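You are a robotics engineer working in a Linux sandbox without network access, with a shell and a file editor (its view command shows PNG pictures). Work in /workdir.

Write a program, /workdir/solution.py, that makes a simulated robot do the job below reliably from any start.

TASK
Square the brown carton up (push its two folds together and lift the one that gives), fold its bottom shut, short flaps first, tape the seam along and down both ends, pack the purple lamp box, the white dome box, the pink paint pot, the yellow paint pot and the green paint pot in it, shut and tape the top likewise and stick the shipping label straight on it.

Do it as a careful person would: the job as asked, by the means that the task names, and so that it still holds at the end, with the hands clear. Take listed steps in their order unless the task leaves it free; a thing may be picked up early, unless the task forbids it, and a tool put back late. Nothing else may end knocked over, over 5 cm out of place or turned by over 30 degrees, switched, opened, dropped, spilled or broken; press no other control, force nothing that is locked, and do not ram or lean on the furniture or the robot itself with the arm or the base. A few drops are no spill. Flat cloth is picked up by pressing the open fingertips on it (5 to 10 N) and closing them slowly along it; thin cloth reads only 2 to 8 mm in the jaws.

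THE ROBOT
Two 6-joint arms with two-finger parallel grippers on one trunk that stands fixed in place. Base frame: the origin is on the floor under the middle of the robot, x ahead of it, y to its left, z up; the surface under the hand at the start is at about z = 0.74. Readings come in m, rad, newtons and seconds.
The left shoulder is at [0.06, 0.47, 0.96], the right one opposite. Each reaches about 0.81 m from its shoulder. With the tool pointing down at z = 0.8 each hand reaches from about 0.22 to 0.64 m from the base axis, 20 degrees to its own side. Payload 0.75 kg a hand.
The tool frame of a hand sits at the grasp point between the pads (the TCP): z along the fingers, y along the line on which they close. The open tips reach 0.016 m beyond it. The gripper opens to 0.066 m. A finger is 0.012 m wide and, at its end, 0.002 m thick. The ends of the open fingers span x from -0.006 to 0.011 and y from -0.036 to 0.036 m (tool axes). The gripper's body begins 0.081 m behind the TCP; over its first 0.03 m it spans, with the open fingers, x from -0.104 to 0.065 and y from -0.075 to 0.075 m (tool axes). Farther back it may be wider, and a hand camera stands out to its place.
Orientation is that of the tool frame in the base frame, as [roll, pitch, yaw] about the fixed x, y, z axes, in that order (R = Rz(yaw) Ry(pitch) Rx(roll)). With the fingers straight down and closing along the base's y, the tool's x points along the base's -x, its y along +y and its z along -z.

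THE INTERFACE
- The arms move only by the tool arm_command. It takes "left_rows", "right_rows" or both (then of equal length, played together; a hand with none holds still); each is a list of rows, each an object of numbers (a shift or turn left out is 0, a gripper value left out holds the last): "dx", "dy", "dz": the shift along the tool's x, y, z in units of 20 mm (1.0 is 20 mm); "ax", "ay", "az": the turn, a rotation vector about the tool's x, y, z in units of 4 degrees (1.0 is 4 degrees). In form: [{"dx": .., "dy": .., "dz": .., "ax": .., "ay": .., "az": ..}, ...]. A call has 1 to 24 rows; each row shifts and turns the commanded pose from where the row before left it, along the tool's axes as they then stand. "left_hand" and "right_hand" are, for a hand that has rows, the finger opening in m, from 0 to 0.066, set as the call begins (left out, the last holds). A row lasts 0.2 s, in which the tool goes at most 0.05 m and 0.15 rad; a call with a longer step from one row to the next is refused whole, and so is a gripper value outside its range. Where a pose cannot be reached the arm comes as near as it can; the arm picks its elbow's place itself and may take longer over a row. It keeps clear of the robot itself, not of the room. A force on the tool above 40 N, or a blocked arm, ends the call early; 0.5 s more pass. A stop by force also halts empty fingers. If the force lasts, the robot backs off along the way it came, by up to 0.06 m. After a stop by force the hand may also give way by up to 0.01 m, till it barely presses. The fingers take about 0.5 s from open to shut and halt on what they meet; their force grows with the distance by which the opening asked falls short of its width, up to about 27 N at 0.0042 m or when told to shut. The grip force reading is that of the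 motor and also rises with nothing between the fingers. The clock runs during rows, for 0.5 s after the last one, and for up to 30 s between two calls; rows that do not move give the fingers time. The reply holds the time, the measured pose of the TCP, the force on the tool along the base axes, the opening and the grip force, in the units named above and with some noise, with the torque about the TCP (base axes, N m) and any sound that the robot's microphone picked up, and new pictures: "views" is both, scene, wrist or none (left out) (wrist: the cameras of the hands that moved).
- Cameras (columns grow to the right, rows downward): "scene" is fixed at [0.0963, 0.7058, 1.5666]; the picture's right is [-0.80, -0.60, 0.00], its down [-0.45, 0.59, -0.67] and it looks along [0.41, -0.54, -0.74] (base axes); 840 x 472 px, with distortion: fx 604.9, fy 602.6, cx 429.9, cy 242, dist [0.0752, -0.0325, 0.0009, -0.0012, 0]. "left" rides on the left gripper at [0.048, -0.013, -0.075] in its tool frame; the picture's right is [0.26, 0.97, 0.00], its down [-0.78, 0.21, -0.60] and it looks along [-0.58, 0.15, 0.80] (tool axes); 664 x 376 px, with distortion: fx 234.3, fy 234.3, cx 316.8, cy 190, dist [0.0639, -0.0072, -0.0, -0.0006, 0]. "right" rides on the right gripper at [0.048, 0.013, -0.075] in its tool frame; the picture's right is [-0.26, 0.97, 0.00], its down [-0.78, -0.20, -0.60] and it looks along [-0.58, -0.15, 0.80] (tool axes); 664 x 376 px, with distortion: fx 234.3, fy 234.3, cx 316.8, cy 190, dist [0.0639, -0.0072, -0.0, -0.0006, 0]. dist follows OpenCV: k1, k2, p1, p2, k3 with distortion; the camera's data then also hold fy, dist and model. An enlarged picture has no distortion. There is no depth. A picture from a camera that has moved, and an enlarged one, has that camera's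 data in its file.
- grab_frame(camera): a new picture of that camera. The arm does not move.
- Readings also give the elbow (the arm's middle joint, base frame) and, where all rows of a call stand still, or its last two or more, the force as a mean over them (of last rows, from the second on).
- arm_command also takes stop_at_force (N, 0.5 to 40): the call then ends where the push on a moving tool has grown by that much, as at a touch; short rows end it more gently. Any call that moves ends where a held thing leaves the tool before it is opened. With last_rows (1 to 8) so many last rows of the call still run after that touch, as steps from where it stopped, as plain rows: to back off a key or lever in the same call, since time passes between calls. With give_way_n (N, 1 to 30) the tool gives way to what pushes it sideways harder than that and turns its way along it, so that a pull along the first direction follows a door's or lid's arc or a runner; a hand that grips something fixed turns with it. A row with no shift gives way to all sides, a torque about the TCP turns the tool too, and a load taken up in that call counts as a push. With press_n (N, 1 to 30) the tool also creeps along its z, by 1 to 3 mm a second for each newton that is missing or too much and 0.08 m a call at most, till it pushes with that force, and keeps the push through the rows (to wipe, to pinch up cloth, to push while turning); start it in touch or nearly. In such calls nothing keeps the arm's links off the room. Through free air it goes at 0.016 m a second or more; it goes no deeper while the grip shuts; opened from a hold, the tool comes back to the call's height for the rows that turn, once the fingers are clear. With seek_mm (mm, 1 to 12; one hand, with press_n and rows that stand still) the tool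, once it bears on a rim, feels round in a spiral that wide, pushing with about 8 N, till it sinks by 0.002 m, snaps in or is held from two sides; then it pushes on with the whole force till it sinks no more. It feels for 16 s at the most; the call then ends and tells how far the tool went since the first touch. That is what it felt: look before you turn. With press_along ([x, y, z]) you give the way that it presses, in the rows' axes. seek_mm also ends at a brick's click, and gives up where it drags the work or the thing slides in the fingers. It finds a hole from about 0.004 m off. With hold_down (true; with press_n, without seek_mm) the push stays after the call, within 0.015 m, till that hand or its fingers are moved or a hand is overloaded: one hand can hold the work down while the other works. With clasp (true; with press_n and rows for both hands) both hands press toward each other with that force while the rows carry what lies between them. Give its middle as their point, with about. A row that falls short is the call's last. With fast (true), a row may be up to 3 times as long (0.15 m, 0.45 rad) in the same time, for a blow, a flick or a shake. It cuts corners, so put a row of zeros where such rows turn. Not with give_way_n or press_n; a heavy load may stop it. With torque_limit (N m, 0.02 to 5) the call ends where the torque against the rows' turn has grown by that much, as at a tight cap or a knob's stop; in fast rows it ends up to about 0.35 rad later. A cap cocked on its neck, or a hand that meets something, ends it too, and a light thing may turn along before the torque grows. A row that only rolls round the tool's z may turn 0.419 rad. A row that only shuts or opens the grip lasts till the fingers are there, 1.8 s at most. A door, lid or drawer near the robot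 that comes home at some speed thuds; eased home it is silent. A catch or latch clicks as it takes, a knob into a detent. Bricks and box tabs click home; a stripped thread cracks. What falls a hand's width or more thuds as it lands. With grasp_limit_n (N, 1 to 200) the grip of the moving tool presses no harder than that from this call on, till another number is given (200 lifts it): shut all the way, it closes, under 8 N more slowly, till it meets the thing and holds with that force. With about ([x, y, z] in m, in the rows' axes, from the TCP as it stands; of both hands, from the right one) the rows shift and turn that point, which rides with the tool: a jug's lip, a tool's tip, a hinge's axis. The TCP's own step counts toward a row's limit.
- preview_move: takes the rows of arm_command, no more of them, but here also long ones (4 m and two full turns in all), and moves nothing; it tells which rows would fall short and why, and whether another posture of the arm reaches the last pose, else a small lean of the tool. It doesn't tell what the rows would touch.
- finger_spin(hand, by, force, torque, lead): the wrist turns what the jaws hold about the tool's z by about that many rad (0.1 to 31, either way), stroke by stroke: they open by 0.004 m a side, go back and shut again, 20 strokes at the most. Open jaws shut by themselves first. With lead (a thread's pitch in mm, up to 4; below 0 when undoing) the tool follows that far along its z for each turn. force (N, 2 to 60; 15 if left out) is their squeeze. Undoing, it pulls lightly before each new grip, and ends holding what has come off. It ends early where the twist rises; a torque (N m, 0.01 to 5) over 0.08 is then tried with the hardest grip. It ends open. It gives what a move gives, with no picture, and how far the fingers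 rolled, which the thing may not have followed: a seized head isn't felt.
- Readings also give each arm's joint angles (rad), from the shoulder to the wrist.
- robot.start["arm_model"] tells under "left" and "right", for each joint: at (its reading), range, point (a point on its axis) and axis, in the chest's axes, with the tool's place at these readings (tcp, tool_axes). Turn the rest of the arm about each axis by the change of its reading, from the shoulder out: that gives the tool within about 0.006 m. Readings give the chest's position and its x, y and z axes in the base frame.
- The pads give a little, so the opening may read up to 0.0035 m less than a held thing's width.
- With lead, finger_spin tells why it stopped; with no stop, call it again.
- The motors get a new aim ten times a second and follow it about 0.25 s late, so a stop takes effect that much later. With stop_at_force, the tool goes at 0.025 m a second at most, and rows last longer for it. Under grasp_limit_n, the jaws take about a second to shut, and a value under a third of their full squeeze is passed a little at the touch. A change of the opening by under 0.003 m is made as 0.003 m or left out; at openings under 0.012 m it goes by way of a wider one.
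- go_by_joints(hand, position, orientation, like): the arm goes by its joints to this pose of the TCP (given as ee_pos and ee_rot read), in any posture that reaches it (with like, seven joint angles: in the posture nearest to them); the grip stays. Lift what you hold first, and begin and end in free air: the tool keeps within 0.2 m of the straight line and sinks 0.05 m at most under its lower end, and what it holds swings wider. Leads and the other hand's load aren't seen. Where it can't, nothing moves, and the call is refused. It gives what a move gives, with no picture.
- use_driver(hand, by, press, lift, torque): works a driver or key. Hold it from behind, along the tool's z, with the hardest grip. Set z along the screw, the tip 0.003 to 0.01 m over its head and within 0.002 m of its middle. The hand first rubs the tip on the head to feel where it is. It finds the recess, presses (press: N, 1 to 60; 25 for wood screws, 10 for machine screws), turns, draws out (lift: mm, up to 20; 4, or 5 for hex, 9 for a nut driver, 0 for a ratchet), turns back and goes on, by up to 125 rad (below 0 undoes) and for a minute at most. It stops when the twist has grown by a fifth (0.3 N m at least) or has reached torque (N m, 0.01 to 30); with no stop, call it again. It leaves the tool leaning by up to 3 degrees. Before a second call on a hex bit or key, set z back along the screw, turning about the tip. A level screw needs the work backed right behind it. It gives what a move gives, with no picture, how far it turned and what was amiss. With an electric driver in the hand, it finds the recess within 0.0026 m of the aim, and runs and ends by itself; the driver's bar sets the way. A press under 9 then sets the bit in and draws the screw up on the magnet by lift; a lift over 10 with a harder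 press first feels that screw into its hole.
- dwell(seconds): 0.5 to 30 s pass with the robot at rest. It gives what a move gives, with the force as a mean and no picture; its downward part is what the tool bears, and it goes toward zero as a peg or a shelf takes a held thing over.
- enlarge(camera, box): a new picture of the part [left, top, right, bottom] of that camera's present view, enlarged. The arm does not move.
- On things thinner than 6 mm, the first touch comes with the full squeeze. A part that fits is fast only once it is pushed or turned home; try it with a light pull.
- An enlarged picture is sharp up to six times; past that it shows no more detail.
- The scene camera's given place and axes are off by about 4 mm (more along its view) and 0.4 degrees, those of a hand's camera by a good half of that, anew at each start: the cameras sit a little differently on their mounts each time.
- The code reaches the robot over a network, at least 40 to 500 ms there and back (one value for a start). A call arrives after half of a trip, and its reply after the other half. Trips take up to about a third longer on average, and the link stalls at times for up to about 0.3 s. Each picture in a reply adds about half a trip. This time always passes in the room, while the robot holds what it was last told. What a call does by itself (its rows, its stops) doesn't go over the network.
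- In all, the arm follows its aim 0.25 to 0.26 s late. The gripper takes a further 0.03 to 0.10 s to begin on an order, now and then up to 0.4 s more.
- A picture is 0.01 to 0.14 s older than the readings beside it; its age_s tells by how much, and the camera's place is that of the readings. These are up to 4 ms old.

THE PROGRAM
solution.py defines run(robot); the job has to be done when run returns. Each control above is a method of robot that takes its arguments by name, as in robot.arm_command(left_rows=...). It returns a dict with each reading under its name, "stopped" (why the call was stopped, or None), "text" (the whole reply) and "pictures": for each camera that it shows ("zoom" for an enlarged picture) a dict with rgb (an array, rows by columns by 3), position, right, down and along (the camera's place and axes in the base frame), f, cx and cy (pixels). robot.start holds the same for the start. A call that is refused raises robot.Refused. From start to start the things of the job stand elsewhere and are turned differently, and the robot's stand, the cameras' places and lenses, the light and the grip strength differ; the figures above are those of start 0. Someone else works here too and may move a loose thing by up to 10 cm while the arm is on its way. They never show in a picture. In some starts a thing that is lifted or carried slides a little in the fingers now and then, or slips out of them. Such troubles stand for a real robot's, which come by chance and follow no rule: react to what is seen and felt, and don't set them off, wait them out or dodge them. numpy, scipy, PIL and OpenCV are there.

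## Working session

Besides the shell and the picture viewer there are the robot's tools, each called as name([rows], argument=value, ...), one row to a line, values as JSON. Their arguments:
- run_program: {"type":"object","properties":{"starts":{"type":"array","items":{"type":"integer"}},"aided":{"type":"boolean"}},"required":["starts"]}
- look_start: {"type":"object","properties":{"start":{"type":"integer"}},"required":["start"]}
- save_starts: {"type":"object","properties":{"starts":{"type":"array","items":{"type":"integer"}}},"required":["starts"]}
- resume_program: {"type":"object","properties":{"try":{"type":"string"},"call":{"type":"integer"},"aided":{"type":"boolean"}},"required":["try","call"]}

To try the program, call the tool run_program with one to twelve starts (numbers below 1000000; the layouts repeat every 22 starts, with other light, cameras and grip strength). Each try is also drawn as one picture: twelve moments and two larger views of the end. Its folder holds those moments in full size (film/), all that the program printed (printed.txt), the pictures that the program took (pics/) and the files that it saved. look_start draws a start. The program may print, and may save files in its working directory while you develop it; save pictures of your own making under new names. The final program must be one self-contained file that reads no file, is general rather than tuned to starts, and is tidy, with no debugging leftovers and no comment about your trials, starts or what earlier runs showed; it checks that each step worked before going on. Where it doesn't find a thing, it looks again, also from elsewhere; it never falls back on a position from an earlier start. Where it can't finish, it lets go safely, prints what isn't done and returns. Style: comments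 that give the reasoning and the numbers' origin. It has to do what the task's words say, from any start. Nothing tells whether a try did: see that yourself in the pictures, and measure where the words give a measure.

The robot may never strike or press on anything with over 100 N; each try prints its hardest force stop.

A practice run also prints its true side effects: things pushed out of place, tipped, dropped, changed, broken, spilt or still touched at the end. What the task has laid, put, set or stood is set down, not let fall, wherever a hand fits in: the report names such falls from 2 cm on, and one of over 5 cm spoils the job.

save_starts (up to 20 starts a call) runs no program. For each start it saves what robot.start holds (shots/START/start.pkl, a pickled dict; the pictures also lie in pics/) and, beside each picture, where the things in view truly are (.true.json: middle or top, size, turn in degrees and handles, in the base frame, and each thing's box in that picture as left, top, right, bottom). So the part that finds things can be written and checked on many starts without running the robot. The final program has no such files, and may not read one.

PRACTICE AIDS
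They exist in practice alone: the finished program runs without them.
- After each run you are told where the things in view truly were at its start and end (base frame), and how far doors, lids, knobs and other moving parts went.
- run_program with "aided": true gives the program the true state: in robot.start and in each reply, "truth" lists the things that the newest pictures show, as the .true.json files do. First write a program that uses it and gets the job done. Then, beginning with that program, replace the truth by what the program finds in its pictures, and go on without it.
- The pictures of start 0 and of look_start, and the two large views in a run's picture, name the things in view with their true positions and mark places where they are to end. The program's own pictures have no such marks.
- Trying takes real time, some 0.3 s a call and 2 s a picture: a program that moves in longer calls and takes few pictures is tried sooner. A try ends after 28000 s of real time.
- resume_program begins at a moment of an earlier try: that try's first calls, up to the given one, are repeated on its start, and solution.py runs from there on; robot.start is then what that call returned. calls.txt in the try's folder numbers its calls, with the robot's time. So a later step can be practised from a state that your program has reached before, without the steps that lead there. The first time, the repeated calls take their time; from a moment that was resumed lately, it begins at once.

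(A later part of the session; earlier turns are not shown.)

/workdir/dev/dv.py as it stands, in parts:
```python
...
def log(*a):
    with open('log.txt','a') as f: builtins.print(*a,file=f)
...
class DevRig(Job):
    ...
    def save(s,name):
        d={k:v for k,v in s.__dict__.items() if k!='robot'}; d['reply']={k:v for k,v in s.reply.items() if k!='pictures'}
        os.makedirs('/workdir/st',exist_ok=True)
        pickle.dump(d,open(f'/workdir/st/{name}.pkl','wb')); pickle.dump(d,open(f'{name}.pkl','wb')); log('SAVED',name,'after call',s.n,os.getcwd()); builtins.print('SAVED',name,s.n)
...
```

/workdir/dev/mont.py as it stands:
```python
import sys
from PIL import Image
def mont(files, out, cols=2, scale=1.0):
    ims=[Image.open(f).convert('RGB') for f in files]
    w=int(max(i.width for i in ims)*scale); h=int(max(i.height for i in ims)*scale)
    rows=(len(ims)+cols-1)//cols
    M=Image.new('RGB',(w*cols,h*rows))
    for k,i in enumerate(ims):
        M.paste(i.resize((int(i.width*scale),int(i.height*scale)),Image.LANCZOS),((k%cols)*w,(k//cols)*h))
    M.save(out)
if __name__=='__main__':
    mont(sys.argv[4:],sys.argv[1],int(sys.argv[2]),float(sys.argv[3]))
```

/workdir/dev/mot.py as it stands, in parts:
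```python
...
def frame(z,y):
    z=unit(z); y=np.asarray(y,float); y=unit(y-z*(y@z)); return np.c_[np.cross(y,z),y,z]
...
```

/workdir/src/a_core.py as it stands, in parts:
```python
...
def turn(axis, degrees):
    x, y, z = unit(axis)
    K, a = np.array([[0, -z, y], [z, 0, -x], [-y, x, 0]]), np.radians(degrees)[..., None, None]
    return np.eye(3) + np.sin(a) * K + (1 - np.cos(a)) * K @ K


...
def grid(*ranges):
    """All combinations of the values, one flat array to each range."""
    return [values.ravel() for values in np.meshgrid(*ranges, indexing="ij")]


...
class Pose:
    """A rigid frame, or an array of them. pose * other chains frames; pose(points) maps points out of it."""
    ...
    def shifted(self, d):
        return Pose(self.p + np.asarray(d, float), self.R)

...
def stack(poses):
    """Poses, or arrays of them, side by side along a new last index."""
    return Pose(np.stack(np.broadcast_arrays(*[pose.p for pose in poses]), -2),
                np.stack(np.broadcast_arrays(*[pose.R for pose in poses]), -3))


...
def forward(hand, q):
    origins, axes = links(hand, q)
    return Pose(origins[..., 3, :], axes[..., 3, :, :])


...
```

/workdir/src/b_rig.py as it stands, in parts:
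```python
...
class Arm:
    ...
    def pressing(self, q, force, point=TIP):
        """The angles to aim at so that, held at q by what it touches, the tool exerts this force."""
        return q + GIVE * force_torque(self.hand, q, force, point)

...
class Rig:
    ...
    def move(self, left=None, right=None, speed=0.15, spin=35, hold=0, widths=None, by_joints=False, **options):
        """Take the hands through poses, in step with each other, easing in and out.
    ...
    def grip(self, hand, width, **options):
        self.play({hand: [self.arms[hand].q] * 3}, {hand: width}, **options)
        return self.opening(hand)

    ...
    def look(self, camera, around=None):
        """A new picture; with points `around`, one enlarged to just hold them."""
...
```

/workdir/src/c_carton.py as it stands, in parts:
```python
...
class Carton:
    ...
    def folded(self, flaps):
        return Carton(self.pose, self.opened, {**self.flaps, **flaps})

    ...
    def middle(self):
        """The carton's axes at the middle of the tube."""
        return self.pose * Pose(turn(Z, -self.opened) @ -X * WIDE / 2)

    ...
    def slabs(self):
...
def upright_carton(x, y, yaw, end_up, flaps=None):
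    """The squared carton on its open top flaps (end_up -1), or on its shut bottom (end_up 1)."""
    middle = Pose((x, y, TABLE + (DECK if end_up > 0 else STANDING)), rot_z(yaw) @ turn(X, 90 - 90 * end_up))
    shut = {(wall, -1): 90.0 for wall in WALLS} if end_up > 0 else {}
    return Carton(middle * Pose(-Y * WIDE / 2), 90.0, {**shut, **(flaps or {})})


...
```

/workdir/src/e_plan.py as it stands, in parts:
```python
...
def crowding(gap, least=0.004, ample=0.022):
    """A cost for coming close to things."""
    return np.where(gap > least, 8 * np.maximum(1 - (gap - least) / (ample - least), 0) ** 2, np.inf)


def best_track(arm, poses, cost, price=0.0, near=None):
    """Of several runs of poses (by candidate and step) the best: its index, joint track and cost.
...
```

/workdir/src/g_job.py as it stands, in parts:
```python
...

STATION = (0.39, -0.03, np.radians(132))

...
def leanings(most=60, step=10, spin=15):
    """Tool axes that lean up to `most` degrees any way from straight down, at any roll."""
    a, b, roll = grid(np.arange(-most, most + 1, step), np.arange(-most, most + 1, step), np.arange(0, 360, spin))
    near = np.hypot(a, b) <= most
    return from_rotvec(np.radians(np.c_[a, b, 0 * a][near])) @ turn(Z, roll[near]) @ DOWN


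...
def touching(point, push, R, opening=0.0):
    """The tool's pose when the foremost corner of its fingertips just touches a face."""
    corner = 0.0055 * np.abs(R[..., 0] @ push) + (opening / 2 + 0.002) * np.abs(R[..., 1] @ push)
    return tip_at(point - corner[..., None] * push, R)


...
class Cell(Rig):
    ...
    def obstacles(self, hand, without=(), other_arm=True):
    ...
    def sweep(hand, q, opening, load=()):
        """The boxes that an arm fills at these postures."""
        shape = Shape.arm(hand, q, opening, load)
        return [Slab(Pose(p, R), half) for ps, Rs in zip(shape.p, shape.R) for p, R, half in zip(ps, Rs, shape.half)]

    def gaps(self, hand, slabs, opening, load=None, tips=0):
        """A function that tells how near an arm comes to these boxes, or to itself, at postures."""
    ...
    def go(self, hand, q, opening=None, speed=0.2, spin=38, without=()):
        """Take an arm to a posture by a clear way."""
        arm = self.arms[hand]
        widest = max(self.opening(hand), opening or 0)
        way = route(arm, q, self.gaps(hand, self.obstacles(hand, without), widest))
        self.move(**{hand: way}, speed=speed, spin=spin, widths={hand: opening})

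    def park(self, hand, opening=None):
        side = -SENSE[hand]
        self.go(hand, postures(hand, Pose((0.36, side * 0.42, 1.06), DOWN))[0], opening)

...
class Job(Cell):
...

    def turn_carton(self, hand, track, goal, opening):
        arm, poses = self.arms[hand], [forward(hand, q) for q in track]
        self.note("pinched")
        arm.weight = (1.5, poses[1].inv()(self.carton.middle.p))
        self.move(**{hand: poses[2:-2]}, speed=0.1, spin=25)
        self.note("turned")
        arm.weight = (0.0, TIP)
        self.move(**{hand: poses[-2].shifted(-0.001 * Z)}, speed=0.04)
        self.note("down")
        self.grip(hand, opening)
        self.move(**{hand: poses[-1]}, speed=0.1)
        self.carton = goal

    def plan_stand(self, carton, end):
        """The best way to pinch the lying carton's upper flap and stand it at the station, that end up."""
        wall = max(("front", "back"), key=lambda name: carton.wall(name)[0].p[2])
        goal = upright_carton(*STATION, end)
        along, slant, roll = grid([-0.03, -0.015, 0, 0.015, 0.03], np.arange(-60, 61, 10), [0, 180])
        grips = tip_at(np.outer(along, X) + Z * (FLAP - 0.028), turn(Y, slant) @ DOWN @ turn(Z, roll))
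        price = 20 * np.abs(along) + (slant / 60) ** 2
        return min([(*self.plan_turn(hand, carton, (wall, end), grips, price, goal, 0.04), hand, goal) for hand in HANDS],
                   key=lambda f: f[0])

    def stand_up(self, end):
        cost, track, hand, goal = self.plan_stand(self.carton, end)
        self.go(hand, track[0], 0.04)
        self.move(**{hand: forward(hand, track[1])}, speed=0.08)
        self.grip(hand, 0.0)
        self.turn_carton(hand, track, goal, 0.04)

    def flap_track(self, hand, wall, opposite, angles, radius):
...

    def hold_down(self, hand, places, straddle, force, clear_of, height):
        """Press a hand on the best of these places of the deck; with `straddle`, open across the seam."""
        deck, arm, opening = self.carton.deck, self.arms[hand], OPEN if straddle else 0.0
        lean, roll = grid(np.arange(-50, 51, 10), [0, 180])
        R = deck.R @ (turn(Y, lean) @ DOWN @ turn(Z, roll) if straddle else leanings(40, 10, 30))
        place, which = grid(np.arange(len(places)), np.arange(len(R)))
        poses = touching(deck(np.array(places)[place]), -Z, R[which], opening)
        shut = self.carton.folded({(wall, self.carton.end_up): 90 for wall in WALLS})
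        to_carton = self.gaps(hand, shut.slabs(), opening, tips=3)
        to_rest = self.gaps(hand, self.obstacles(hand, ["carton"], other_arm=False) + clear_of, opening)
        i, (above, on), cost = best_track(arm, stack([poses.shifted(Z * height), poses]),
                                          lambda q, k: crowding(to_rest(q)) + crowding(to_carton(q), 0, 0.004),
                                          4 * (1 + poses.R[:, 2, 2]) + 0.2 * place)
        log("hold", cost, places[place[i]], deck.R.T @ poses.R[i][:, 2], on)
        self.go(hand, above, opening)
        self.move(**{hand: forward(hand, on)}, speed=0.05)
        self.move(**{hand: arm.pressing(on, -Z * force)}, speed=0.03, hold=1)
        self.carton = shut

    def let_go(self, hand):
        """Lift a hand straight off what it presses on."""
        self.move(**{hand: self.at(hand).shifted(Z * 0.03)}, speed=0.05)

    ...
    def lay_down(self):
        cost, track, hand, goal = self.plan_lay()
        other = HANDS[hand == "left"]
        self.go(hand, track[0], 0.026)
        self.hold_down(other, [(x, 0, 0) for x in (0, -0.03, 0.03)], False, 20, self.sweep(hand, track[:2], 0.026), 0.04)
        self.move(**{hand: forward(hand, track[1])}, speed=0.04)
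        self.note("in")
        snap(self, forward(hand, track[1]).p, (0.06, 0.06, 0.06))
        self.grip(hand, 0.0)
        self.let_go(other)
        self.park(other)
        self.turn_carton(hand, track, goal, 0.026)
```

```bash
cd /workdir && cat dev/dv.py dev/dry.py dev/last.sh; echo ------; cat runs/056_start11/solution.py; echo ------; cat runs/057_start11/solution.py; echo -----; cat runs/058_start11/solution.py
```

```text
# development helpers: loads the source parts into one namespace
import glob, os, pickle, builtins, time, json
for _f in sorted(glob.glob('/workdir/src/*.py')): exec(compile(open(_f).read(),_f,'exec'))
np.set_printoptions(precision=4,suppress=True,linewidth=200)
def log(*a):
    with open('log.txt','a') as f: builtins.print(*a,file=f)
SHORT={'brown carton':'C'}
class DevRig(Job):
    T={}
    def __init__(s,robot,state=None):
        s.T={}; s.n=0; s.track=[]
        for t in robot.start.get('truth') or []: s.T[t['name']]=t
        if state:
            st=pickle.load(open(state,'rb')); s.blank(); s.__dict__.update(st); s.robot=robot
            for a in s.arms.values():
                for k,v in Arm(a.hand).__dict__.items(): a.__dict__.setdefault(k,v)
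        else: Job.__init__(s,robot)
    def call(s,name,**a):
        r=Rig.call(s,name,**a); s.n+=1
        for t in r.get('truth') or []: t['n']=s.n; s.T[t['name']]=t
        if 'left_ee_pos' in r:
            with open('rec.pkl','ab') as f: pickle.dump([(h,nearest_posture(h,s.arms[h].sent,s.read_joints(h)),s.read_joints(h),s.arms[h].q-s.arms[h].offset,s.arms[h].drive,s.arms[h].weight,r[h+'_force'],r[h+'_wrist_torque'],s.n) for h in HANDS if s.arms[h].sent is not None],f)
            extra=[l for l in r['text'].split('\n') if not l.startswith(('left_','right_','clock','chest','left joints','right joints'))]
            if extra or r['stopped']: log('   call',s.n,r['stopped'],extra)
        return r
    def save(s,name):
        d={k:v for k,v in s.__dict__.items() if k!='robot'}; d['reply']={k:v for k,v in s.reply.items() if k!='pictures'}
        os.makedirs('/workdir/st',exist_ok=True)
        pickle.dump(d,open(f'/workdir/st/{name}.pkl','wb')); pickle.dump(d,open(f'{name}.pkl','wb')); log('SAVED',name,'after call',s.n,os.getcwd()); builtins.print('SAVED',name,s.n)
    def rep(s,tag='',hands=HANDS):
        o=f"[{tag}] n={s.n} t={s.reply['clock']}"
        for h in hands:
            p=s.at(h); a=s.arms[h].aim
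            o+=f"\n   {h[0]} p={np.round(p.p,3)} e={np.round((p.p-a.p)*1000).astype(int)} a={np.round(np.degrees(rotvec(p.R@a.R.T)),1)} F={np.round(s.reply[h+'_force']).astype(int)} w={s.reply[h+'_width']} eq={np.round(np.degrees(s.joints(h)-s.arms[h].q),1)} q={np.round(s.joints(h),2)}"
        log(o)
    def car(s,tag=''):
        o=f'   CARTON {tag} n={s.n}:'
        t=s.T.get('brown carton')
        if t: o+=f"{'' if t.get('n')==s.n else ' (old)'} c={t['centre']} yaw={t['yaw']} tilt={t['tilt']}"
        for n,t in sorted(s.T.items(),key=lambda kv:kv[0].split()[-2:][::-1]+[kv[0]]):
            if 'now' in t and t.get('n')==s.n:
                w=n.split()[2:]; o+=f" {w[0][0].upper()}{w[1][0]}={t['now']:.0f}"
        log(o)
    def true_carton(s):
        t=s.T['brown carton']; P={k[13:]:v for k,v in s.T.items() if k.startswith('brown carton ') and 'pivot' in v}
        fresh={k:v for k,v in P.items() if v.get('n')==t.get('n')}
        x=rot_z(np.radians(t['yaw']+180))[:,0]
        z=[-np.array(v['axis']) if False else np.array(v['axis']) for k,v in fresh.items() if k.endswith('wall')]
        return t,fresh
def loadview(path):
    c=json.load(open(path.replace('.png','.json'))); c['rgb']=cv2.imread(path)[:,:,::-1].copy(); return c
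def show(ims,cols=2,scale=1.0,out='/workdir/v/m1.png'):
    h=max(i.shape[0] for i in ims); w=max(i.shape[1] for i in ims); rows=(len(ims)+cols-1)//cols
    M=np.zeros((h*rows,w*cols,3),np.uint8)
    for k,i in enumerate(ims): M[k//cols*h:k//cols*h+i.shape[0],k%cols*w:k%cols*w+i.shape[1]]=i
    cv2.imwrite(out,cv2.resize(M,None,fx=scale,fy=scale,interpolation=cv2.INTER_AREA)[:,:,::-1])
def dots(im,uv,col=(0,255,0),r=1):
    for p in uv:
        if np.all(np.abs(p)<3000): cv2.circle(im,(int(round(p[0]*4)),int(round(p[1]*4))),int(r*4),col,-1,cv2.LINE_AA,2)
    return im
def tipped(p,R,tip=(0.004,0,0.016)): return Pose(np.array(p,float)-R@np.array(tip,float),R)
def snap(g,c=(0.47,0.03,0.83),r=(0.2,0.27,0.12)):
    if not hasattr(g,'sv'): g.sv=View(loadview(sorted(glob.glob('pics/000_scene.png') or glob.glob('/workdir/runs/008_start11/pics/000_scene.png'))[0]))
    uv=g.sv.project(Slab(Pose(c),r).corners()); lo=np.maximum(uv.min(0),0); hi=np.minimum(uv.max(0),g.sv.size-1)
    return g.view_of('scene',g.call('enlarge',camera='scene',box=[int(x) for x in (*lo,*hi)])['pictures']['zoom'])
def gunlog(g,tag=''):
    t=g.T['red tape gun']; p=g.at('right').inv()
    c=p(t['centre']); h=p(t['handles'][0])
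    log(f"   GUN {tag} n={g.n}/{t['n']} c={t['centre']} yaw={t['yaw']} tilt={t['tilt']} in tool: c={np.round(c*1000)} h={np.round(h*1000)} w={g.opening('right')} ff={g.reply['right_finger_force']} F={np.round(g.reply['right_force'],1)} T={g.reply['right_wrist_torque']}",[k for k in t if k not in('name','centre','size','yaw','tilt','foot_top_z','handles','n')])
TIPC=vec(0.0045,0,0.016)
def touch(point,R,push,opening=0.0,depth=0.0):
    "tool pose whose tip's foremost corner touches the plane through point (push = direction into it)"
    push=unit(push); back=0.0055*abs(R[:,0]@push)+(opening/2+0.002)*abs(R[:,1]@push)
    return Pose(np.array(point,float)+push*(depth-back)-R@TIPC,R)
def tcarton(g):
    "centre frame of the tube from the truth: x along long wall, z toward top flaps"
    T={k[13:]:v for k,v in g.T.items() if k.startswith('brown carton ') and v.get('n')==g.n and 'pivot' in v}
    return T
def parts(g):
    for k,v in sorted(tcarton(g).items()): log('      ',k,v['centre'],v['axis'],v['now'])
def reach(hand,*poses):
    for P in poses: builtins.print(hand,np.round(P.p,3),np.round(P.R[:,2],2),[np.round(q,2) for q in postures(hand,P)])
def swing(hand,a,b,point,n=12,arc=0.0):
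    "wrist joints go straight from a to b while the tool-fixed point goes straight"
    pa,pb=forward(hand,a)(point),forward(hand,b)(point); out=[]; q=a.copy()
    for t in np.arange(1,n+1)/n:
        q=np.r_[q[:3],(a+(b-a)*t)[3:]]; goal=pa+(pb-pa)*t+Z*arc*np.sin(np.pi*t)
        for _ in range(8):
            P,ax,pt=chain(hand,q); p=P(point); J=np.cross(ax[:3],p-pt[:3]).T
            q[:3]+=np.clip(np.linalg.solve(J,goal-p),-0.2,0.2)
        out.append(q.copy())
    return out

def settle(g,hand,n=2):
    arm=g.arms[hand]
    for _ in range(n):
        arm.trim=arm.trim+(arm.q-g.joints(hand))*0.9; g.play({hand:[arm.q]*2})
def drawshape(im,view,shape,k=0,col=(0,255,0)):
    E=[(a,b) for a in range(8) for b in range(a) if bin(a^b).count('1')==1]
    for p,R,h in zip(shape.p[k],shape.R[k],shape.half):
        c=Slab(Pose(p,R),h).corners()
        for a,b in E:
            uv=view.project(np.linspace(c[a],c[b],6))
            if np.abs(uv).max()<999: cv2.polylines(im,[np.round(uv*4).astype(np.int32)],False,col,1,cv2.LINE_AA,2)
    return im
NAMES={'lamp':'purple lamp box','dome':'white dome box','pink':'pink paint pot','yellow':'yellow paint pot','green':'green paint pot','feeder':'label feeder','label':'shipping label'}
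def things_from_truth(g):
    for k,n in list(NAMES.items())+[('gun',n) for n in g.T if 'tape gun' in n]:
        if n in g.T: t=g.T[n]; g.things[k]=Pose(t['centre'],turn(Z,t['yaw']))
def carton_from_truth(g):
    "fits the carton's frame to the true places of its parts; flaps that are not listed keep their angle"
    n=max(v.get('n',0) for k,v in g.T.items() if k.startswith('brown carton'))
    P={k[13:]:v for k,v in g.T.items() if k.startswith('brown carton ') and 'pivot' in v and v.get('n',0)==n}
    C=Carton(Pose(),g.carton.opened,g.carton.flaps)
    for k,v in P.items():
        w=k.split()
        if w[1]=='wall': C.opened=v['now'] if w[0]!='back' else 180-v['now']
        else: C.flaps[w[0],1 if w[1]=='top' else -1]=v['now']
    S={s.name:s for s in C.slabs()}; a=[]; b=[]
    for k,v in P.items():
        w=k.split(); e={'wall':0,'top':1,'bottom':-1}[w[1]]
        a.append(S[w[0],e].pose.p); b.append(v['centre'])
        if e: a.append(C.flap(w[0],e)[0].p); b.append(v['pivot'])
    if g.T['brown carton'].get('n',0)==n: a.append(S['front',0].pose.p); b.append(g.T['brown carton']['centre'])
    a,b=np.array(a),np.array(b); R=Rotation.align_vectors(b-b.mean(0),a-a.mean(0))[0].as_matrix()
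    C.pose=Pose(b.mean(0)-R@a.mean(0),R); return C
def _see(g,*a,**k):
    g.carton=carton_from_truth(g); things_from_truth(g); m=g.carton.middle
    log('   truth carton',np.round(m.p,4),'x',np.round(m.R[:,0],3),'z',np.round(m.R[:,2],3),g.carton.opened)
DevRig.see_carton=_see
def _note(g,tag): g.rep(tag); g.car()
DevRig.note=_note
def roll(g,tag):
    G=g.carton.deck.inv()*g.at('right')*g.gun_held
    t=g.T['red tape gun']; c=g.at('right').inv()(t['centre'])
    log(f"  {tag} n={g.n} roller={np.round(G(ROLLER)*1000,1)} pitch={np.degrees(np.arctan2(G.R[2,0],-G.R[0,0])):.0f} t6={g.bears('right')[5]:.2f} F={np.round(g.reply['right_force']@g.carton.deck.R)} gunc={np.round((c-g.gun_held.p)*1000)} w={g.opening('right')} C={g.T['brown carton']['centre']} {g.T['brown carton']['yaw']}")
def gq(g,x,z,pitch,ang=0,f=0,near=None):
    q=g.right.solve(g.gun_on_deck(np.array(x),z,pitch)*g.gun_held.inv(),near)
    return g.right.pressing(q,-f*(g.carton.deck.R@vec(np.sin(np.radians(ang)),0,np.cos(np.radians(ang)))),g.gun_held(ROLLER))
def rolls(g,stops,speed=0.03,spin=15,hold=1):
    stops=np.array([g.last_stop]+list(stops),float); out=[]; q=g.right.q
    for a,b in zip(stops,stops[1:]):
        n=int(np.max(np.abs(b-a)[:3]/(0.012,0.012,5)))+1
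        for x,z,p,fx,fz in np.linspace(a,b,n+1)[1:]:
            q=g.right.solve(g.gun_on_deck(np.array(x),z,p)*g.gun_held.inv(),q)
            out.append(g.right.pressing(q,g.carton.deck.R@vec(fx,0,fz),g.gun_held(ROLLER)))
    g.last_stop=stops[-1]; g.move(right=out,speed=speed,spin=spin,hold=hold); roll(g,np.round(stops[-1],3))
    return (g.carton.deck.inv()*g.at('right')*g.gun_held)(ROLLER)
def gunsweep(g,stops):
    out=[]; q=g.right.q
    for x,z,p in stops:
        q=g.right.solve(g.gun_on_deck(np.array(x),z,p)*g.gun_held.inv(),q); s=Shape.arm('right',q,0.022,g.right.load)
        out+=[Slab(Pose(p,R),h) for p,R,h in zip(s.p[0],s.R[0],s.half)]
    return out
# runs solution.py's moves with no robot, to catch unreachable poses
import sys,os; sys.path.insert(0,'/workdir/dev'); sys.path.insert(0,'/workdir'); os.makedirs('/tmp/dry',exist_ok=True); os.chdir('/tmp/dry'); open('log.txt','w')
import dv
from dv import *
class R: start={'pictures':{}}
def call(s,name,**a):
    for k in ('left_rows','right_rows'):
        for r in a.get(k,[]):
            assert np.linalg.norm([r.get('dx',0),r.get('dy',0),r.get('dz',0)])*0.02<0.05 and np.linalg.norm([r.get('ax',0),r.get('ay',0),r.get('az',0)])*4<8.59,('row too long',s.n,r)
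    for h in HANDS: s.reply[h+'_joint angles']=np.insert(s.arms[h].q-s.arms[h].offset,2,0); s.reply[h+'_width']=s.arms[h].width
    s.n+=1; s.reply['stopped']=None; return s.reply
DevRig.see_carton=lambda *a,**k:None; DevRig.call=call; DevRig.save=lambda s,n:print('save',n,{h:np.round(s.arms[h].q,2) for h in HANDS}); DevRig.look=lambda *a,**k:None
dv.snap=lambda *a,**k:None; dv.gunlog=lambda *a,**k:None
import solution; solution.run(R()); print('dry ok')
#!/bin/bash
# usage: last.sh [cols] [scale]  : shows the log and a montage of the newest run
cd /workdir; R=$(ls -d runs/* | tail -1); echo $R $(date +%T); cat $R/log.txt | cut -c1-${W:-170}
F=$(ls $R/pics/*.png 2>/dev/null | grep -v /000_); rm -f v/m1.png; [ -n "$F" ] && python3 dev/mont.py v/m1.png ${1:-3} ${2:-0.6} $F
------
import sys; sys.path.insert(0,'/workdir/dev')
from dv import *
def run(robot):
    g=DevRig(robot,'/workdir/runs/051_start11/roof.pkl'); arm=g.right
    g.room=g.room+[block((700,900),(-250,250),(740,1000))]
    pre=(-0.158,-0.026,-157,0,0); mid=(-0.03,0.012,-90,0,0)
    qs=postures('right',g.gun_on_deck(np.array(pre[0]),*pre[1:3])*GUN_GRIP); log(qs)
    q0=min(qs,key=lambda q:abs(q[3]))
    first=[pre,(-0.136,-0.007,-157,0,0),(-0.124,0.02,-130,0,0),(-0.105,0.012,-105,0,0),mid]
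    g.park('right')
    g.hold_down([(x,0,0) for x in (0.05,0.065,0.08,0.095)],True,18,g.gun_sweep(first,q0),0.075); g.note('hold')
    g.take_gun(); gunlog(g)
    g.go('right',q0,speed=0.12,spin=25); g.settle('right'); g.stop=pre; roll(g,'pre'); g.save('pre')
    for k,f in enumerate((5,7,9,11,13)):
        p,rip=g.roll([(-0.136,-0.026+0.003*k,-157,f,0),(-0.136,-0.026+0.003*k+0.004,-157,f,0)])
        if rip: break
    x=np.clip(p[0],-0.142,-0.13)
    g.roll([(x,-0.007,-157,f,0),(x,0.008,-145,5,0)])
    g.roll([(x+0.012,0.021,-128,0,0),(x+0.028,0.019,-108,0,0)])
    z=np.clip(g.roll([(x+0.034,0.012,-98,0,-7)])[0][2],0.006,0.018)
    g.roll([(-0.06,z,-90,0,-7),(-0.03,z,-90,0,-7)],0.04)
    snap(g,(0.44,-0.08,0.90),(0.09,0.09,0.06)); g.note(''); g.save('mid')
    g.let_go(); g.car('released')
    rest=[g.stop,(0.03,z,-78,0,0),(0.11,z,-60,0,0),(0.13,0.005,-45,0,0),(0.136,-0.01,-30,0,0),(0.136,-0.05,-25,0,0),(0.14,-0.05,-70,0,0)]
    g.hold_down([(x,y,0) for x in (0.02,0.05,0.08) for y in (-0.052,-0.064)],False,16,g.gun_sweep(rest,arm.q),0.03); g.note('hold2')
    g.save('hop'); g.look('scene')
------
import sys; sys.path.insert(0,'/workdir/dev')
from dv import *
def run(robot):
    g=DevRig(robot,'/workdir/runs/056_start11/hop.pkl'); arm=g.right; z=g.stop[1]
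    g.roll([(0.03,z,-78,0,-7),(0.07,z,-72,0,-7)],0.04)
    g.roll([(0.112,z,-64,0,-7)],0.04)
    g.roll([(0.125,z,-52,0,0),(0.143,0.006,-36,0,0),(0.144,-0.010,-22,0,0)])
    p,rip=g.roll([(0.136,-0.010,-20,-6,0)]); x=np.clip(p[0],0.13,0.142)
    g.roll([(x,-0.03,-20,-6,0)])
    g.roll([(x,-0.05,-20,-6,0)]); g.note(''); g.save('near')
    g.look('left'); snap(g,(0.33,0.04,0.90),(0.07,0.07,0.06))
    for th in (35,45,52,58,64,70):
        a=np.radians(th); lift=max(0,-0.011*np.cos(a)+0.025*np.sin(a)-0.012)
        g.roll([(x+lift,-0.05,-th,-3.5,0)])
    g.roll([(x+0.04,-0.05,-70,0,0)]); g.look('left'); snap(g,(0.33,0.04,0.90),(0.07,0.07,0.06)); g.save('cut')
-----
import sys; sys.path.insert(0,'/workdir/dev')
from dv import *
def run(robot):
    g=DevRig(robot,'/workdir/runs/057_start11/cut.pkl'); arm=g.right
    g.gun_posture=vec(0.2577,0.6107,1.7426,-0.0895,0.5866,-2.8318); g.gun_home=forward('right',g.gun_posture)*g.gun_held
    g.move(right=arm.aim.shifted(Z*0.09),speed=0.08)
    g.let_go('left'); g.park('left')
    g.put_gun_back(); gunlog(g); g.park('right'); g.see_carton()
    g.go('left',g.left.solve(Pose((0.27,0.16,0.97),axes_zx((0.35,-0.4,-0.85),(0,-1,0)))),0.03); g.look('left'); g.park('left'); g.save('taped')
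    wall=g.lay_down(); g.note('lying'); g.look('scene'); g.see_carton(); g.save('lying')
```

```bash
cd /workdir && python3 - <<'E'
import re
s=open('src/g_job.py').read()
s=s.replace('STATION = (0.39, -0.03, np.radians(132))','STATIONS = {-1: (0.39, -0.03, np.radians(132)), 1: (0.39, 0.0, np.radians(140))}')
s=s.replace('upright_carton(*STATION, end)','upright_carton(*STATIONS[end], end)')
old=s[s.index('    def hold_down(self, hand'):s.index('    def let_go')]
new='''    def press_on(self, hand, face, places, opening, force, clear_of, height, carton):
        """Press a hand on the best of these places of a level face; if open, it straddles the face's x axis."""
        arm = self.arms[hand]
        lean, roll = grid(np.arange(-50, 51, 10), [0, 180])
        R = face.R @ (turn(Y, lean) @ DOWN @ turn(Z, roll) if opening else leanings(40, 10, 30))
        place, which = grid(np.arange(len(places)), np.arange(len(R)))
        poses = touching(face(np.array(places)[place]), -Z, R[which], opening)
        to_carton = self.gaps(hand, carton.slabs(), opening, tips=3)
        to_rest = self.gaps(hand, self.obstacles(hand, ["carton"], other_arm=False) + clear_of, opening)
        i, (above, on), cost = best_track(arm, stack([poses.shifted(Z * height), poses]),
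                                          lambda q, k: crowding(to_rest(q)) + crowding(to_carton(q), 0, 0.004),
                                          4 * (1 + poses.R[:, 2, 2]) + 0.2 * place)
        log("hold", cost, places[place[i]], face.R.T @ poses.R[i][:, 2], on)
        self.go(hand, above, opening)
        self.move(**{hand: forward(hand, on)}, speed=0.05)
        self.move(**{hand: arm.pressing(on, -Z * force)}, speed=0.03, hold=1)
        self.carton = carton

    def hold_down(self, hand, places, opening, force, clear_of, height):
        """Hold the upper flaps shut."""
        shut = self.carton.folded({(wall, self.carton.end_up): 90 for wall in WALLS})
        self.press_on(hand, self.carton.deck, places, opening, force, clear_of, height, shut)

'''
s=s.replace(old,new)
old=s[s.index('    def turn_carton'):s.index('    def plan_stand')]
new='''    def turn_carton(self, hand, track, goal):
        """Carry the pinched carton along a track and set it down."""
        arm, poses = self.arms[hand], [forward(hand, q) for q in track]
        self.note("pinched")
        arm.weight = (1.5, poses[1].inv()(self.carton.middle.p))
        self.move(**{hand: poses[2:-2]}, speed=0.1, spin=25)
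        self.note("turned")
        arm.weight = (0.0, TIP)
        self.move(**{hand: poses[-2].shifted(-0.001 * Z)}, speed=0.04)
        self.note("down")
        self.carton = goal

'''
s=s.replace(old,new)
s=s.replace('''        self.turn_carton(hand, track, goal, 0.04)
''','''        self.turn_carton(hand, track, goal)
        self.grip(hand, 0.04)
        self.move(**{hand: forward(hand, track[-1])}, speed=0.1)
''')
s=s.replace('''(0, -0.03, 0.03)], False, 20,''','''(0, -0.03, 0.03)], 0.0, 20,''')
s=s.replace('''        self.turn_carton(hand, track, goal, 0.026)
''','''        self.turn_carton(hand, track, goal)
        # The short flap wedges the inner finger, which would drag the carton along as it draws out.
        wall = max((goal.wall(name)[0] for name in ("front", "back")), key=lambda frame: frame.p[2])
        face = wall * Pose(-Y * BOARD / 2, turn(X, 90))
        self.press_on(other, face, [(x, 0, 0) for x in (0, -0.04, 0.04)], 0.0, 12, self.sweep(hand, track[-2:], 0.026), 0.04, goal)
        self.grip(hand, 0.012)
        self.move(**{hand: forward(hand, track[-1])}, speed=0.06)
        self.let_go(other)
''')
open('src/g_job.py','w').write(s)
E
cat > solution.py <<'E'
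import sys; sys.path.insert(0,'/workdir/dev')
from dv import *
def run(robot):
    g=DevRig(robot,'/workdir/runs/058_start11/taped.pkl')
    g.lay_down(); g.note('lying')
    for h in HANDS: g.park(h)
    g.look('scene'); g.see_carton(); g.save('lying')
    g.stand_up(1); g.note('stood'); 
    for h in HANDS: g.park(h)
    g.look('scene'); g.see_carton(); g.save('up')
E
time python3 dev/dry.py; cut -c1-150 /tmp/dry/log.txt | grep -v '^   [lrC]' | grep -v '^  turn'
```

```text
save lying {'left': array([ 0.17, -0.18,  1.77,  0.  ,  1.55,  0.17]), 'right': array([ 0.17, -0.18,  1.77,  0.  ,  1.55,  0.17])}
save up {'left': array([ 0.17, -0.18,  1.77,  0.  ,  1.55,  0.17]), 'right': array([ 0.17, -0.18,  1.77,  0.  ,  1.55,  0.17])}
dry ok
lay left back 0.42 -40 3.04 inf
lay left back 0.42 -20 3.04 inf
lay left back 0.42 0 3.04 4.08
lay left back 0.42 20 3.96 4.21
lay left back 0.42 40 8.71 8.96
lay left back 0.47 -40 3.04 inf
lay left back 0.47 -20 3.04 inf
lay left back 0.47 0 3.04 5.37
lay left back 0.47 20 3.06 3.36
lay left back 0.47 40 4.48 4.73
lay right front 0.42 -40 3.03 inf
lay right front 0.42 -20 3.6 inf
lay right front 0.47 -40 3.03 5.04
lay right front 0.47 -20 6.06 8.12
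hold 0.20030123433598065 (0, 0, 0) [ 0.1728 -0.1728 -0.9697] [ 0.8829  0.5844  1.1145  0.1582  1.2517 -2.5307]
[in] n=144 t=454.8
[pinched] n=148 t=454.8
[turned] n=149 t=454.8
[down] n=150 t=454.8
hold 0.5386900921746245 (0, 0, 0) [ 0.1701  0.3403 -0.9248] [ 0.8613  0.6848  1.0076 -0.093   1.069   2.399 ]
[lying] n=156 t=454.8
[pinched] n=162 t=454.8
[turned] n=163 t=454.8
[down] n=164 t=454.8
[stood] n=166 t=454.8
real	0m13.064s
user	0m11.903s
sys	0m1.252s
```

resume_program(try="058_start11", call=138, aided=true)

```text
start 11: the program ran to its end; ended at 548 s after 33 calls; force stops 0; side effects: none; picture: runs/059_start11/film.png
truly, at the start (base frame, m): brown carton middle [0.48, 0.085, 0.742], turned -90.0 degrees; purple lamp box middle [0.445, -0.481, 0.756], turned 147.0 degrees; brown carton inside top [0.435, 0.085, 0.828], turned -90.0 degrees; white dome box middle [0.313, -0.424, 0.76], turned 169.0 degrees; pink paint pot middle [0.404, 0.252, 0.76], turned 4.0 degrees; yellow paint pot middle [0.43, 0.347, 0.76], turned -136.0 degrees; green paint pot middle [0.457, 0.494, 0.76], turned -67.0 degrees; shipping label middle [0.555, 0.34, 0.815], turned -90.0 degrees; brown carton back bottom flap middle [0.386, -0.085, 0.752], turned to 0.0 degrees (shut 90.0, open 0.0); brown carton left bottom flap middle [0.39, 0.12, 0.749], turned to 0.0 degrees (shut 90.0, open 0.0); label feeder middle [0.581, 0.34, 0.777], turned -90.0 degrees; brown carton right bottom flap middle [0.39, -0.12, 0.745], turned to -0.0 degrees (shut 90.0, open 0.0); brown carton left wall middle [0.48, 0.12, 0.749], turned to 2.0 degrees (shut 90.0, open 0.0); brown carton front bottom flap middle [0.386, 0.085, 0.742], turned to 0.0 degrees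 (shut 90.0, open 0.0); brown carton back wall middle [0.48, -0.085, 0.752], turned to 178.0 degrees (shut 90.0, open 0.0); brown carton right wall middle [0.48, -0.12, 0.745], turned to 2.0 degrees (shut 90.0, open 0.0)
truly, at the end (base frame, m): brown carton middle [0.468, -0.018, 0.742], turned -26.0 degrees; purple lamp box middle [0.445, -0.481, 0.756], turned 147.0 degrees; brown carton inside top [0.448, -0.058, 0.828], turned -26.0 degrees; white dome box middle [0.313, -0.424, 0.76], turned 169.0 degrees; pink paint pot middle [0.404, 0.252, 0.76], turned 4.0 degrees; yellow paint pot middle [0.43, 0.347, 0.76], turned -136.0 degrees; green paint pot middle [0.457, 0.494, 0.76], turned -67.0 degrees; shipping label middle [0.555, 0.34, 0.815], turned -90.0 degrees; red tape gun middle [0.56, -0.338, 0.769], turned 1.0 degrees; brown carton back top flap middle [0.515, 0.064, 0.916], turned to -1.2 degrees (shut 90.0, open 0.0); brown carton back bottom flap middle [0.451, -0.066, 0.872], turned to 90.0 degrees (shut 90.0, open 0.0); brown carton left wall middle [0.362, 0.035, 0.829], turned to 87.9 degrees (shut 90.0, open 0.0); brown carton back wall middle [0.474, -0.02, 0.915], turned to 92.1 degrees (shut 90.0, open 0.0); brown carton right bottom flap middle [0.521, -0.096, 0.83], turned to 89.9 degrees (shut 90.0, open 0.0)
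truly, parts that move: brown carton back bottom flap turns from 90 (shut) to 0 (open) degrees: 0 at the start, 0 to 90.3 on the way, 90 at the end; brown carton left bottom flap turns from 90 (shut) to 0 (open) degrees: 0 at the start, 0 to 90 on the way, 89.9 at the end; brown carton right bottom flap turns from 90 (shut) to 0 (open) degrees: -0 at the start, -0 to 90.2 on the way, 89.9 at the end; brown carton left wall turns from 90 (shut) to 0 (open) degrees: 2 at the start, 2 to 87.9 on the way, 87.9 at the end; brown carton front bottom flap turns from 90 (shut) to 0 (open) degrees: 0 at the start, 0 to 90.2 on the way, 90.2 at the end; brown carton back wall turns from 90 (shut) to 0 (open) degrees: 178 at the start, 92.1 to 178 on the way, 92.1 at the end; brown carton right wall turns from 90 (shut) to 0 (open) degrees: 2 at the start, 2 to 87.9 on the way, 87.9 at the end; brown carton right top flap turns from 90 (shut) to 0 (open) degrees: -0 at the start, -0 to -0 on the way, -0 at the end
SAVED lying 161
SAVED up 171
```

```bash
cd /workdir && W=200 dev/last.sh 2 0.7 | sed 's/ q=.*//' | grep -v '^ \[' | grep -v '^  turn\|^lay'
```

```text
runs/059_start11 09:20:52
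hold 0.20030123433598065 (0, 0, 0) [ 0.1728 -0.1728 -0.9697] [ 0.8829  0.5844  1.1145  0.1582  1.2517 -2.5307]
[in] n=144 t=484.6
   l p=[0.376 0.123 0.775] e=[-4  5 -6] a=[ 1.2  0.7 -0.2] F=[-7  7  1] w=0.0259 eq=[-0.1  0.2  0.8 -0.2  0.3 -0.3]
   r p=[ 0.384 -0.028  0.942] e=[ 0  1 23] a=[ 2.2 -0.9 -0.2] F=[-2 -5 17] w=0.0 eq=[-0.2 -2.4 -0.   0.7  0.1 -0. ]
   CARTON  n=144: c=[0.325, -0.079, 0.876] yaw=-47.0 tilt=90 Bb=90 Fb=90 Lb=90 Rb=90 Ft=2 Rt=-0 Bw=92 Lw=88 Rw=88
[pinched] n=149 t=495.9
   l p=[0.379 0.119 0.776] e=[-1  2 -4] a=[ 0.8  0.2 -0.4] F=[-2  2  0] w=0.0024 eq=[-0.3  0.4  0.  -0.5  0.3 -0.4]
   r p=[ 0.357 -0.421  1.059] e=[-3 -1 -1] a=[ 0.2  0.7 -0.3] F=[4 0 0] w=0.0 eq=[-0.4 -0.1  0.3  0.4  0.6 -0.1]
   CARTON  n=149: c=[0.33, -0.082, 0.878] yaw=-46.0 tilt=90 Bb=90 Fb=90 Lb=90 Rb=90 Ft=1 Rt=-0 Bw=92 Lw=88 Rw=88
[turned] n=150 t=501.2
   l p=[0.415 0.125 0.935] e=[-1  1 -1] a=[-0.4  0.3  0.1] F=[-1  5  1] w=0.0024 eq=[ 0.1 -0.2  0.3  0.3  0.1  0.4]
   r p=[ 0.355 -0.422  1.059] e=[-5 -2 -1] a=[ 0.2  1.1 -0.4] F=[ 3  1 -1] w=0.0 eq=[-0.4 -0.3  0.4  0.4  0.9  0. ]
   CARTON  n=150: c=[0.468, -0.014, 0.76] yaw=-27.0 tilt=1 Bb=90 Fb=90 Lb=90 Rb=90 Ft=1 Rt=-0 Bw=92 Lw=88 Rw=88
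[down] n=151 t=502.8
   l p=[0.415 0.125 0.916] e=[-1  1  2] a=[ 0.4 -0.3 -0.1] F=[-3  5  3] w=0.0024 eq=[ 0.1 -0.2  0.3 -0.2 -0.3 -0.3]
   r p=[ 0.355 -0.422  1.059] e=[-5 -2 -1] a=[ 0.2  1.1 -0.4] F=[ 2  0 -1] w=0.0 eq=[-0.4 -0.3  0.4  0.4  0.9  0. ]
   CARTON  n=151: c=[0.47, -0.015, 0.742] yaw=-27.0 tilt=0 Bb=90 Fb=90 Lb=90 Rb=90 Ft=1 Rt=-0 Bw=92 Lw=88 Rw=88
hold 0.5386900921746245 (0, 0, 0) [ 0.1701  0.3403 -0.9248] [ 0.8613  0.6848  1.0076 -0.093   1.069   2.399 ]
[lying] n=157 t=516.7
   l p=[0.361 0.124 0.918] e=[0 1 2] a=[ 0.  -0.3  0.2] F=[ 2 -4 -3] w=0.0123 eq=[-0.  -0.2  0.   0.1 -0.3 -0.2]
   r p=[ 0.462 -0.024  0.958] e=[-3 -2 -3] a=[-0.1  0.8 -0.4] F=[ 1  0 -4] w=0.0 eq=[-0.  -0.4  1.   0.5  0.   0.4]
   CARTON  n=157: c=[0.468, -0.018, 0.742] yaw=-26.0 tilt=0 Bb=90 Fb=90 Lb=90 Rb=90 Ft=1 Rt=-0 Bw=92 Lw=88 Rw=88
   call 159 None ["left hand out of reach, approached as far as the arm can: row 1 (row 1: the arm can't take that pose from this posture; short by 0.017 m and 0.087 rad)"]
   truth carton [ 0.471  -0.0189  0.8285] x [-0.896  0.444  0.   ] z [ 0.444  0.896 -0.001] 87.9
SAVED lying after call 161 /workdir/runs/059_start11
   call 162 None ['left hand out of reach, approached as far as the arm can: row 9 (row 9: the arm is stretched; short by 0.024 m and 0.122 rad)']
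   call 163 None ['left hand out of reach, approached as far as the arm can: row 2 (row 2: the arm is stretched; short by 0.008 m and 0.0 rad)']
[pinched] n=164 t=532.5
   l p=[ 0.331 -0.144  1.164] e=[-194 -237  247] a=[ 12.  -84.3 -31. ] F=[-1  2  0] w=0.0 eq=[ 33.    2.1 -70.2 -59.2  -2.4   4.6]
   r p=[ 0.356 -0.421  1.06 ] e=[-4 -1  0] a=[ 0.3  0.8 -0.2] F=[4 1 1] w=0.0 eq=[-0.4 -0.3  0.3  0.5  0.8 -0.2]
   CARTON  n=164: c=[0.468, -0.018, 0.742] yaw=-26.0 tilt=0 Bb=90 Fb=90 Lb=90 Rb=90 Bt=-1 Bw=92 Lw=88 Rw=88
[turned] n=165 t=537.7
   l p=[ 0.269 -0.189  0.919] e=[ -63 -122  -18] a=[ 12.3 -83.2 -32.3] F=[0 7 3] w=0.0 eq=[  16.4   23.8   -2.4 -104.6    4.9   31.8]
   r p=[ 0.355 -0.422  1.06 ] e=[-5 -2  0] a=[ 0.3  0.9 -0.3] F=[3 1 1] w=0.0 eq=[-0.5 -0.4  0.4  0.5  0.9 -0.2]
   CARTON  n=165: c=[0.468, -0.018, 0.742] yaw=-26.0 tilt=0 Bb=90 Fb=90 Lb=90 Rb=90 Bt=-1 Bw=92 Lw=88 Rw=88
[down] n=166 t=539.3
   l p=[ 0.298 -0.191  0.916] e=[ -35 -124    0] a=[ 12.9 -83.3 -31.7] F=[-1  8  3] w=0.0 eq=[  13.6   24.5   -7.7 -105.     6.1   30.3]
   r p=[ 0.355 -0.422  1.06 ] e=[-5 -2  0] a=[ 0.3  0.9 -0.3] F=[3 1 1] w=0.0 eq=[-0.5 -0.4  0.4  0.5  0.9 -0.2]
   CARTON  n=166: c=[0.468, -0.018, 0.742] yaw=-26.0 tilt=0 Bb=90 Fb=90 Lb=90 Rb=90 Bt=-1 Bw=92 Lw=88 Rw=88
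[stood] n=168 t=542.5
   l p=[ 0.273 -0.141  0.897] e=[-38 -90 -68] a=[ 15.3 -82.7 -30.9] F=[ 20 -18  -4] w=0.0399 eq=[  14.5   25.8    6.6 -106.3   10.5   37.4]
   r p=[ 0.355 -0.422  1.06 ] e=[-5 -2  0] a=[ 0.3  1.  -0.3] F=[2 1 1] w=0.0 eq=[-0.5 -0.4  0.5  0.5  0.9 -0.2]
   CARTON  n=168: c=[0.468, -0.018, 0.742] yaw=-26.0 tilt=0 Bb=90 Fb=90 Lb=90 Rb=90 Bt=-1 Ft=1 Bw=92 Lw=88 Rw=88
   truth carton [ 0.4708 -0.0189  0.8283] x [-0.896  0.443  0.001] z [ 0.443  0.896 -0.001] 87.9
SAVED up after call 171 /workdir/runs/059_start11
```

View /workdir/v/m1.png

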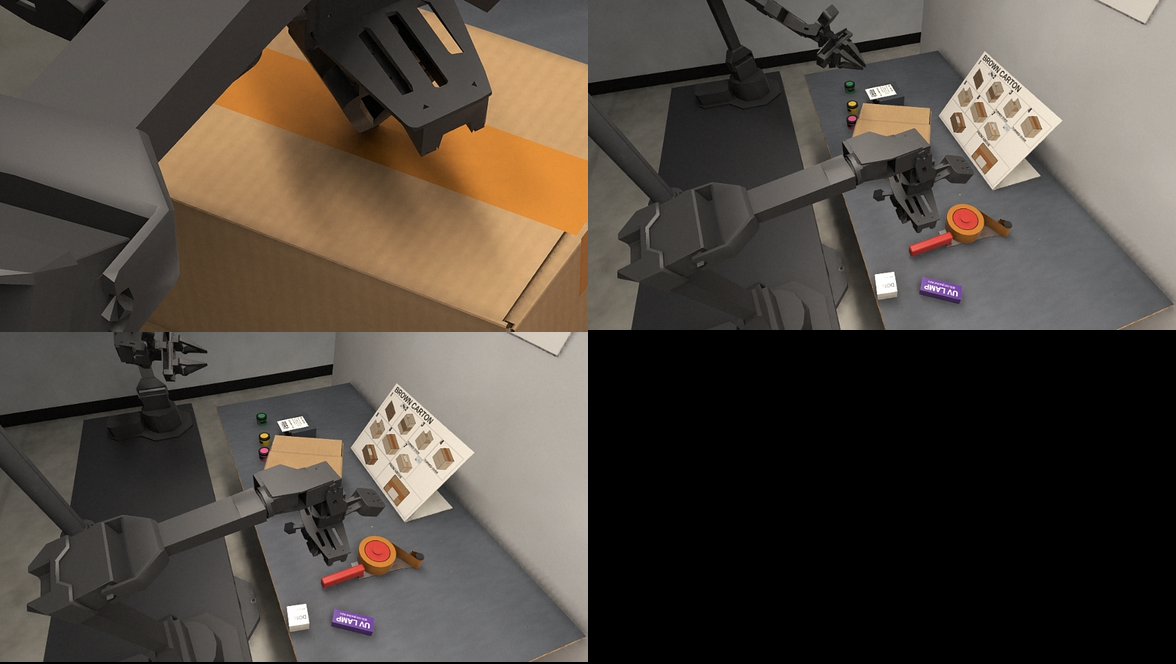

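```bash
cd /workdir && python3 - <<'E'
import sys; sys.path.insert(0,'dev')
from dv import *
f=open('runs/059_start11/rec.pkl','rb')
while True:
    try: r=pickle.load(f)
    except EOFError: break
    for h,sent,read,q,dr,w,F,T,n in r:
        if h=='left' and 156<=n<=163: print(n,np.round(q,2),np.round(read,2))
E
sed -n 155,163p runs/059_start11/calls.txt | cut -c1-200; grep -n go_by runs/008_start11/calls.txt | cut -c1-250 | head -5; sed -n 1,8p runs/008_start11/calls.txt | cut -c1-120
```

```text
156 [ 1.27  0.58  2.05  1.35 -1.42 -2.12] [ 1.27  0.58  2.05  1.35 -1.43 -2.13]
157 [ 1.27  0.58  2.05  1.35 -1.42 -2.12] [ 1.27  0.58  2.05  1.35 -1.43 -2.13]
158 [ 0.85 -0.02  1.94  0.7  -0.07 -0.82] [ 0.85 -0.03  1.95  0.73 -0.07 -0.85]
159 [ 0.15 -0.19  1.78  0.02  1.57  0.11] [ 0.81 -0.04  1.94  0.79  0.   -0.89]
160 [ 0.15 -0.19  1.78  0.02  1.57  0.11] [ 0.81 -0.05  1.94  0.78  0.   -0.89]
162 [ 0.25  0.77  1.58  1.82  1.34 -0.87] [ 0.92  0.84  0.27  0.86  1.23 -0.78]
163 [ 0.36  0.82  1.47  1.88  1.25 -0.83] [ 0.93  0.86  0.26  0.85  1.21 -0.76]
155 512.7 s arm_command
156 514.7 s arm_command
157 516.7 s arm_command
158 521.1 s arm_command
159 522.5 s arm_command
160 526.1 s arm_command
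161 526.3 s grab_frame
162 529.7 s arm_command
163 530.9 s arm_command
1:1 0.9 s go_by_joints
2:2 1.9 s go_by_joints
1 0.9 s go_by_joints
2 1.9 s go_by_joints
3 5.5 s arm_command
4 5.8 s grab_frame
5 6.8 s enlarge
6 10.1 s arm_command
7 12.7 s arm_command
8 15.8 s arm_command
```

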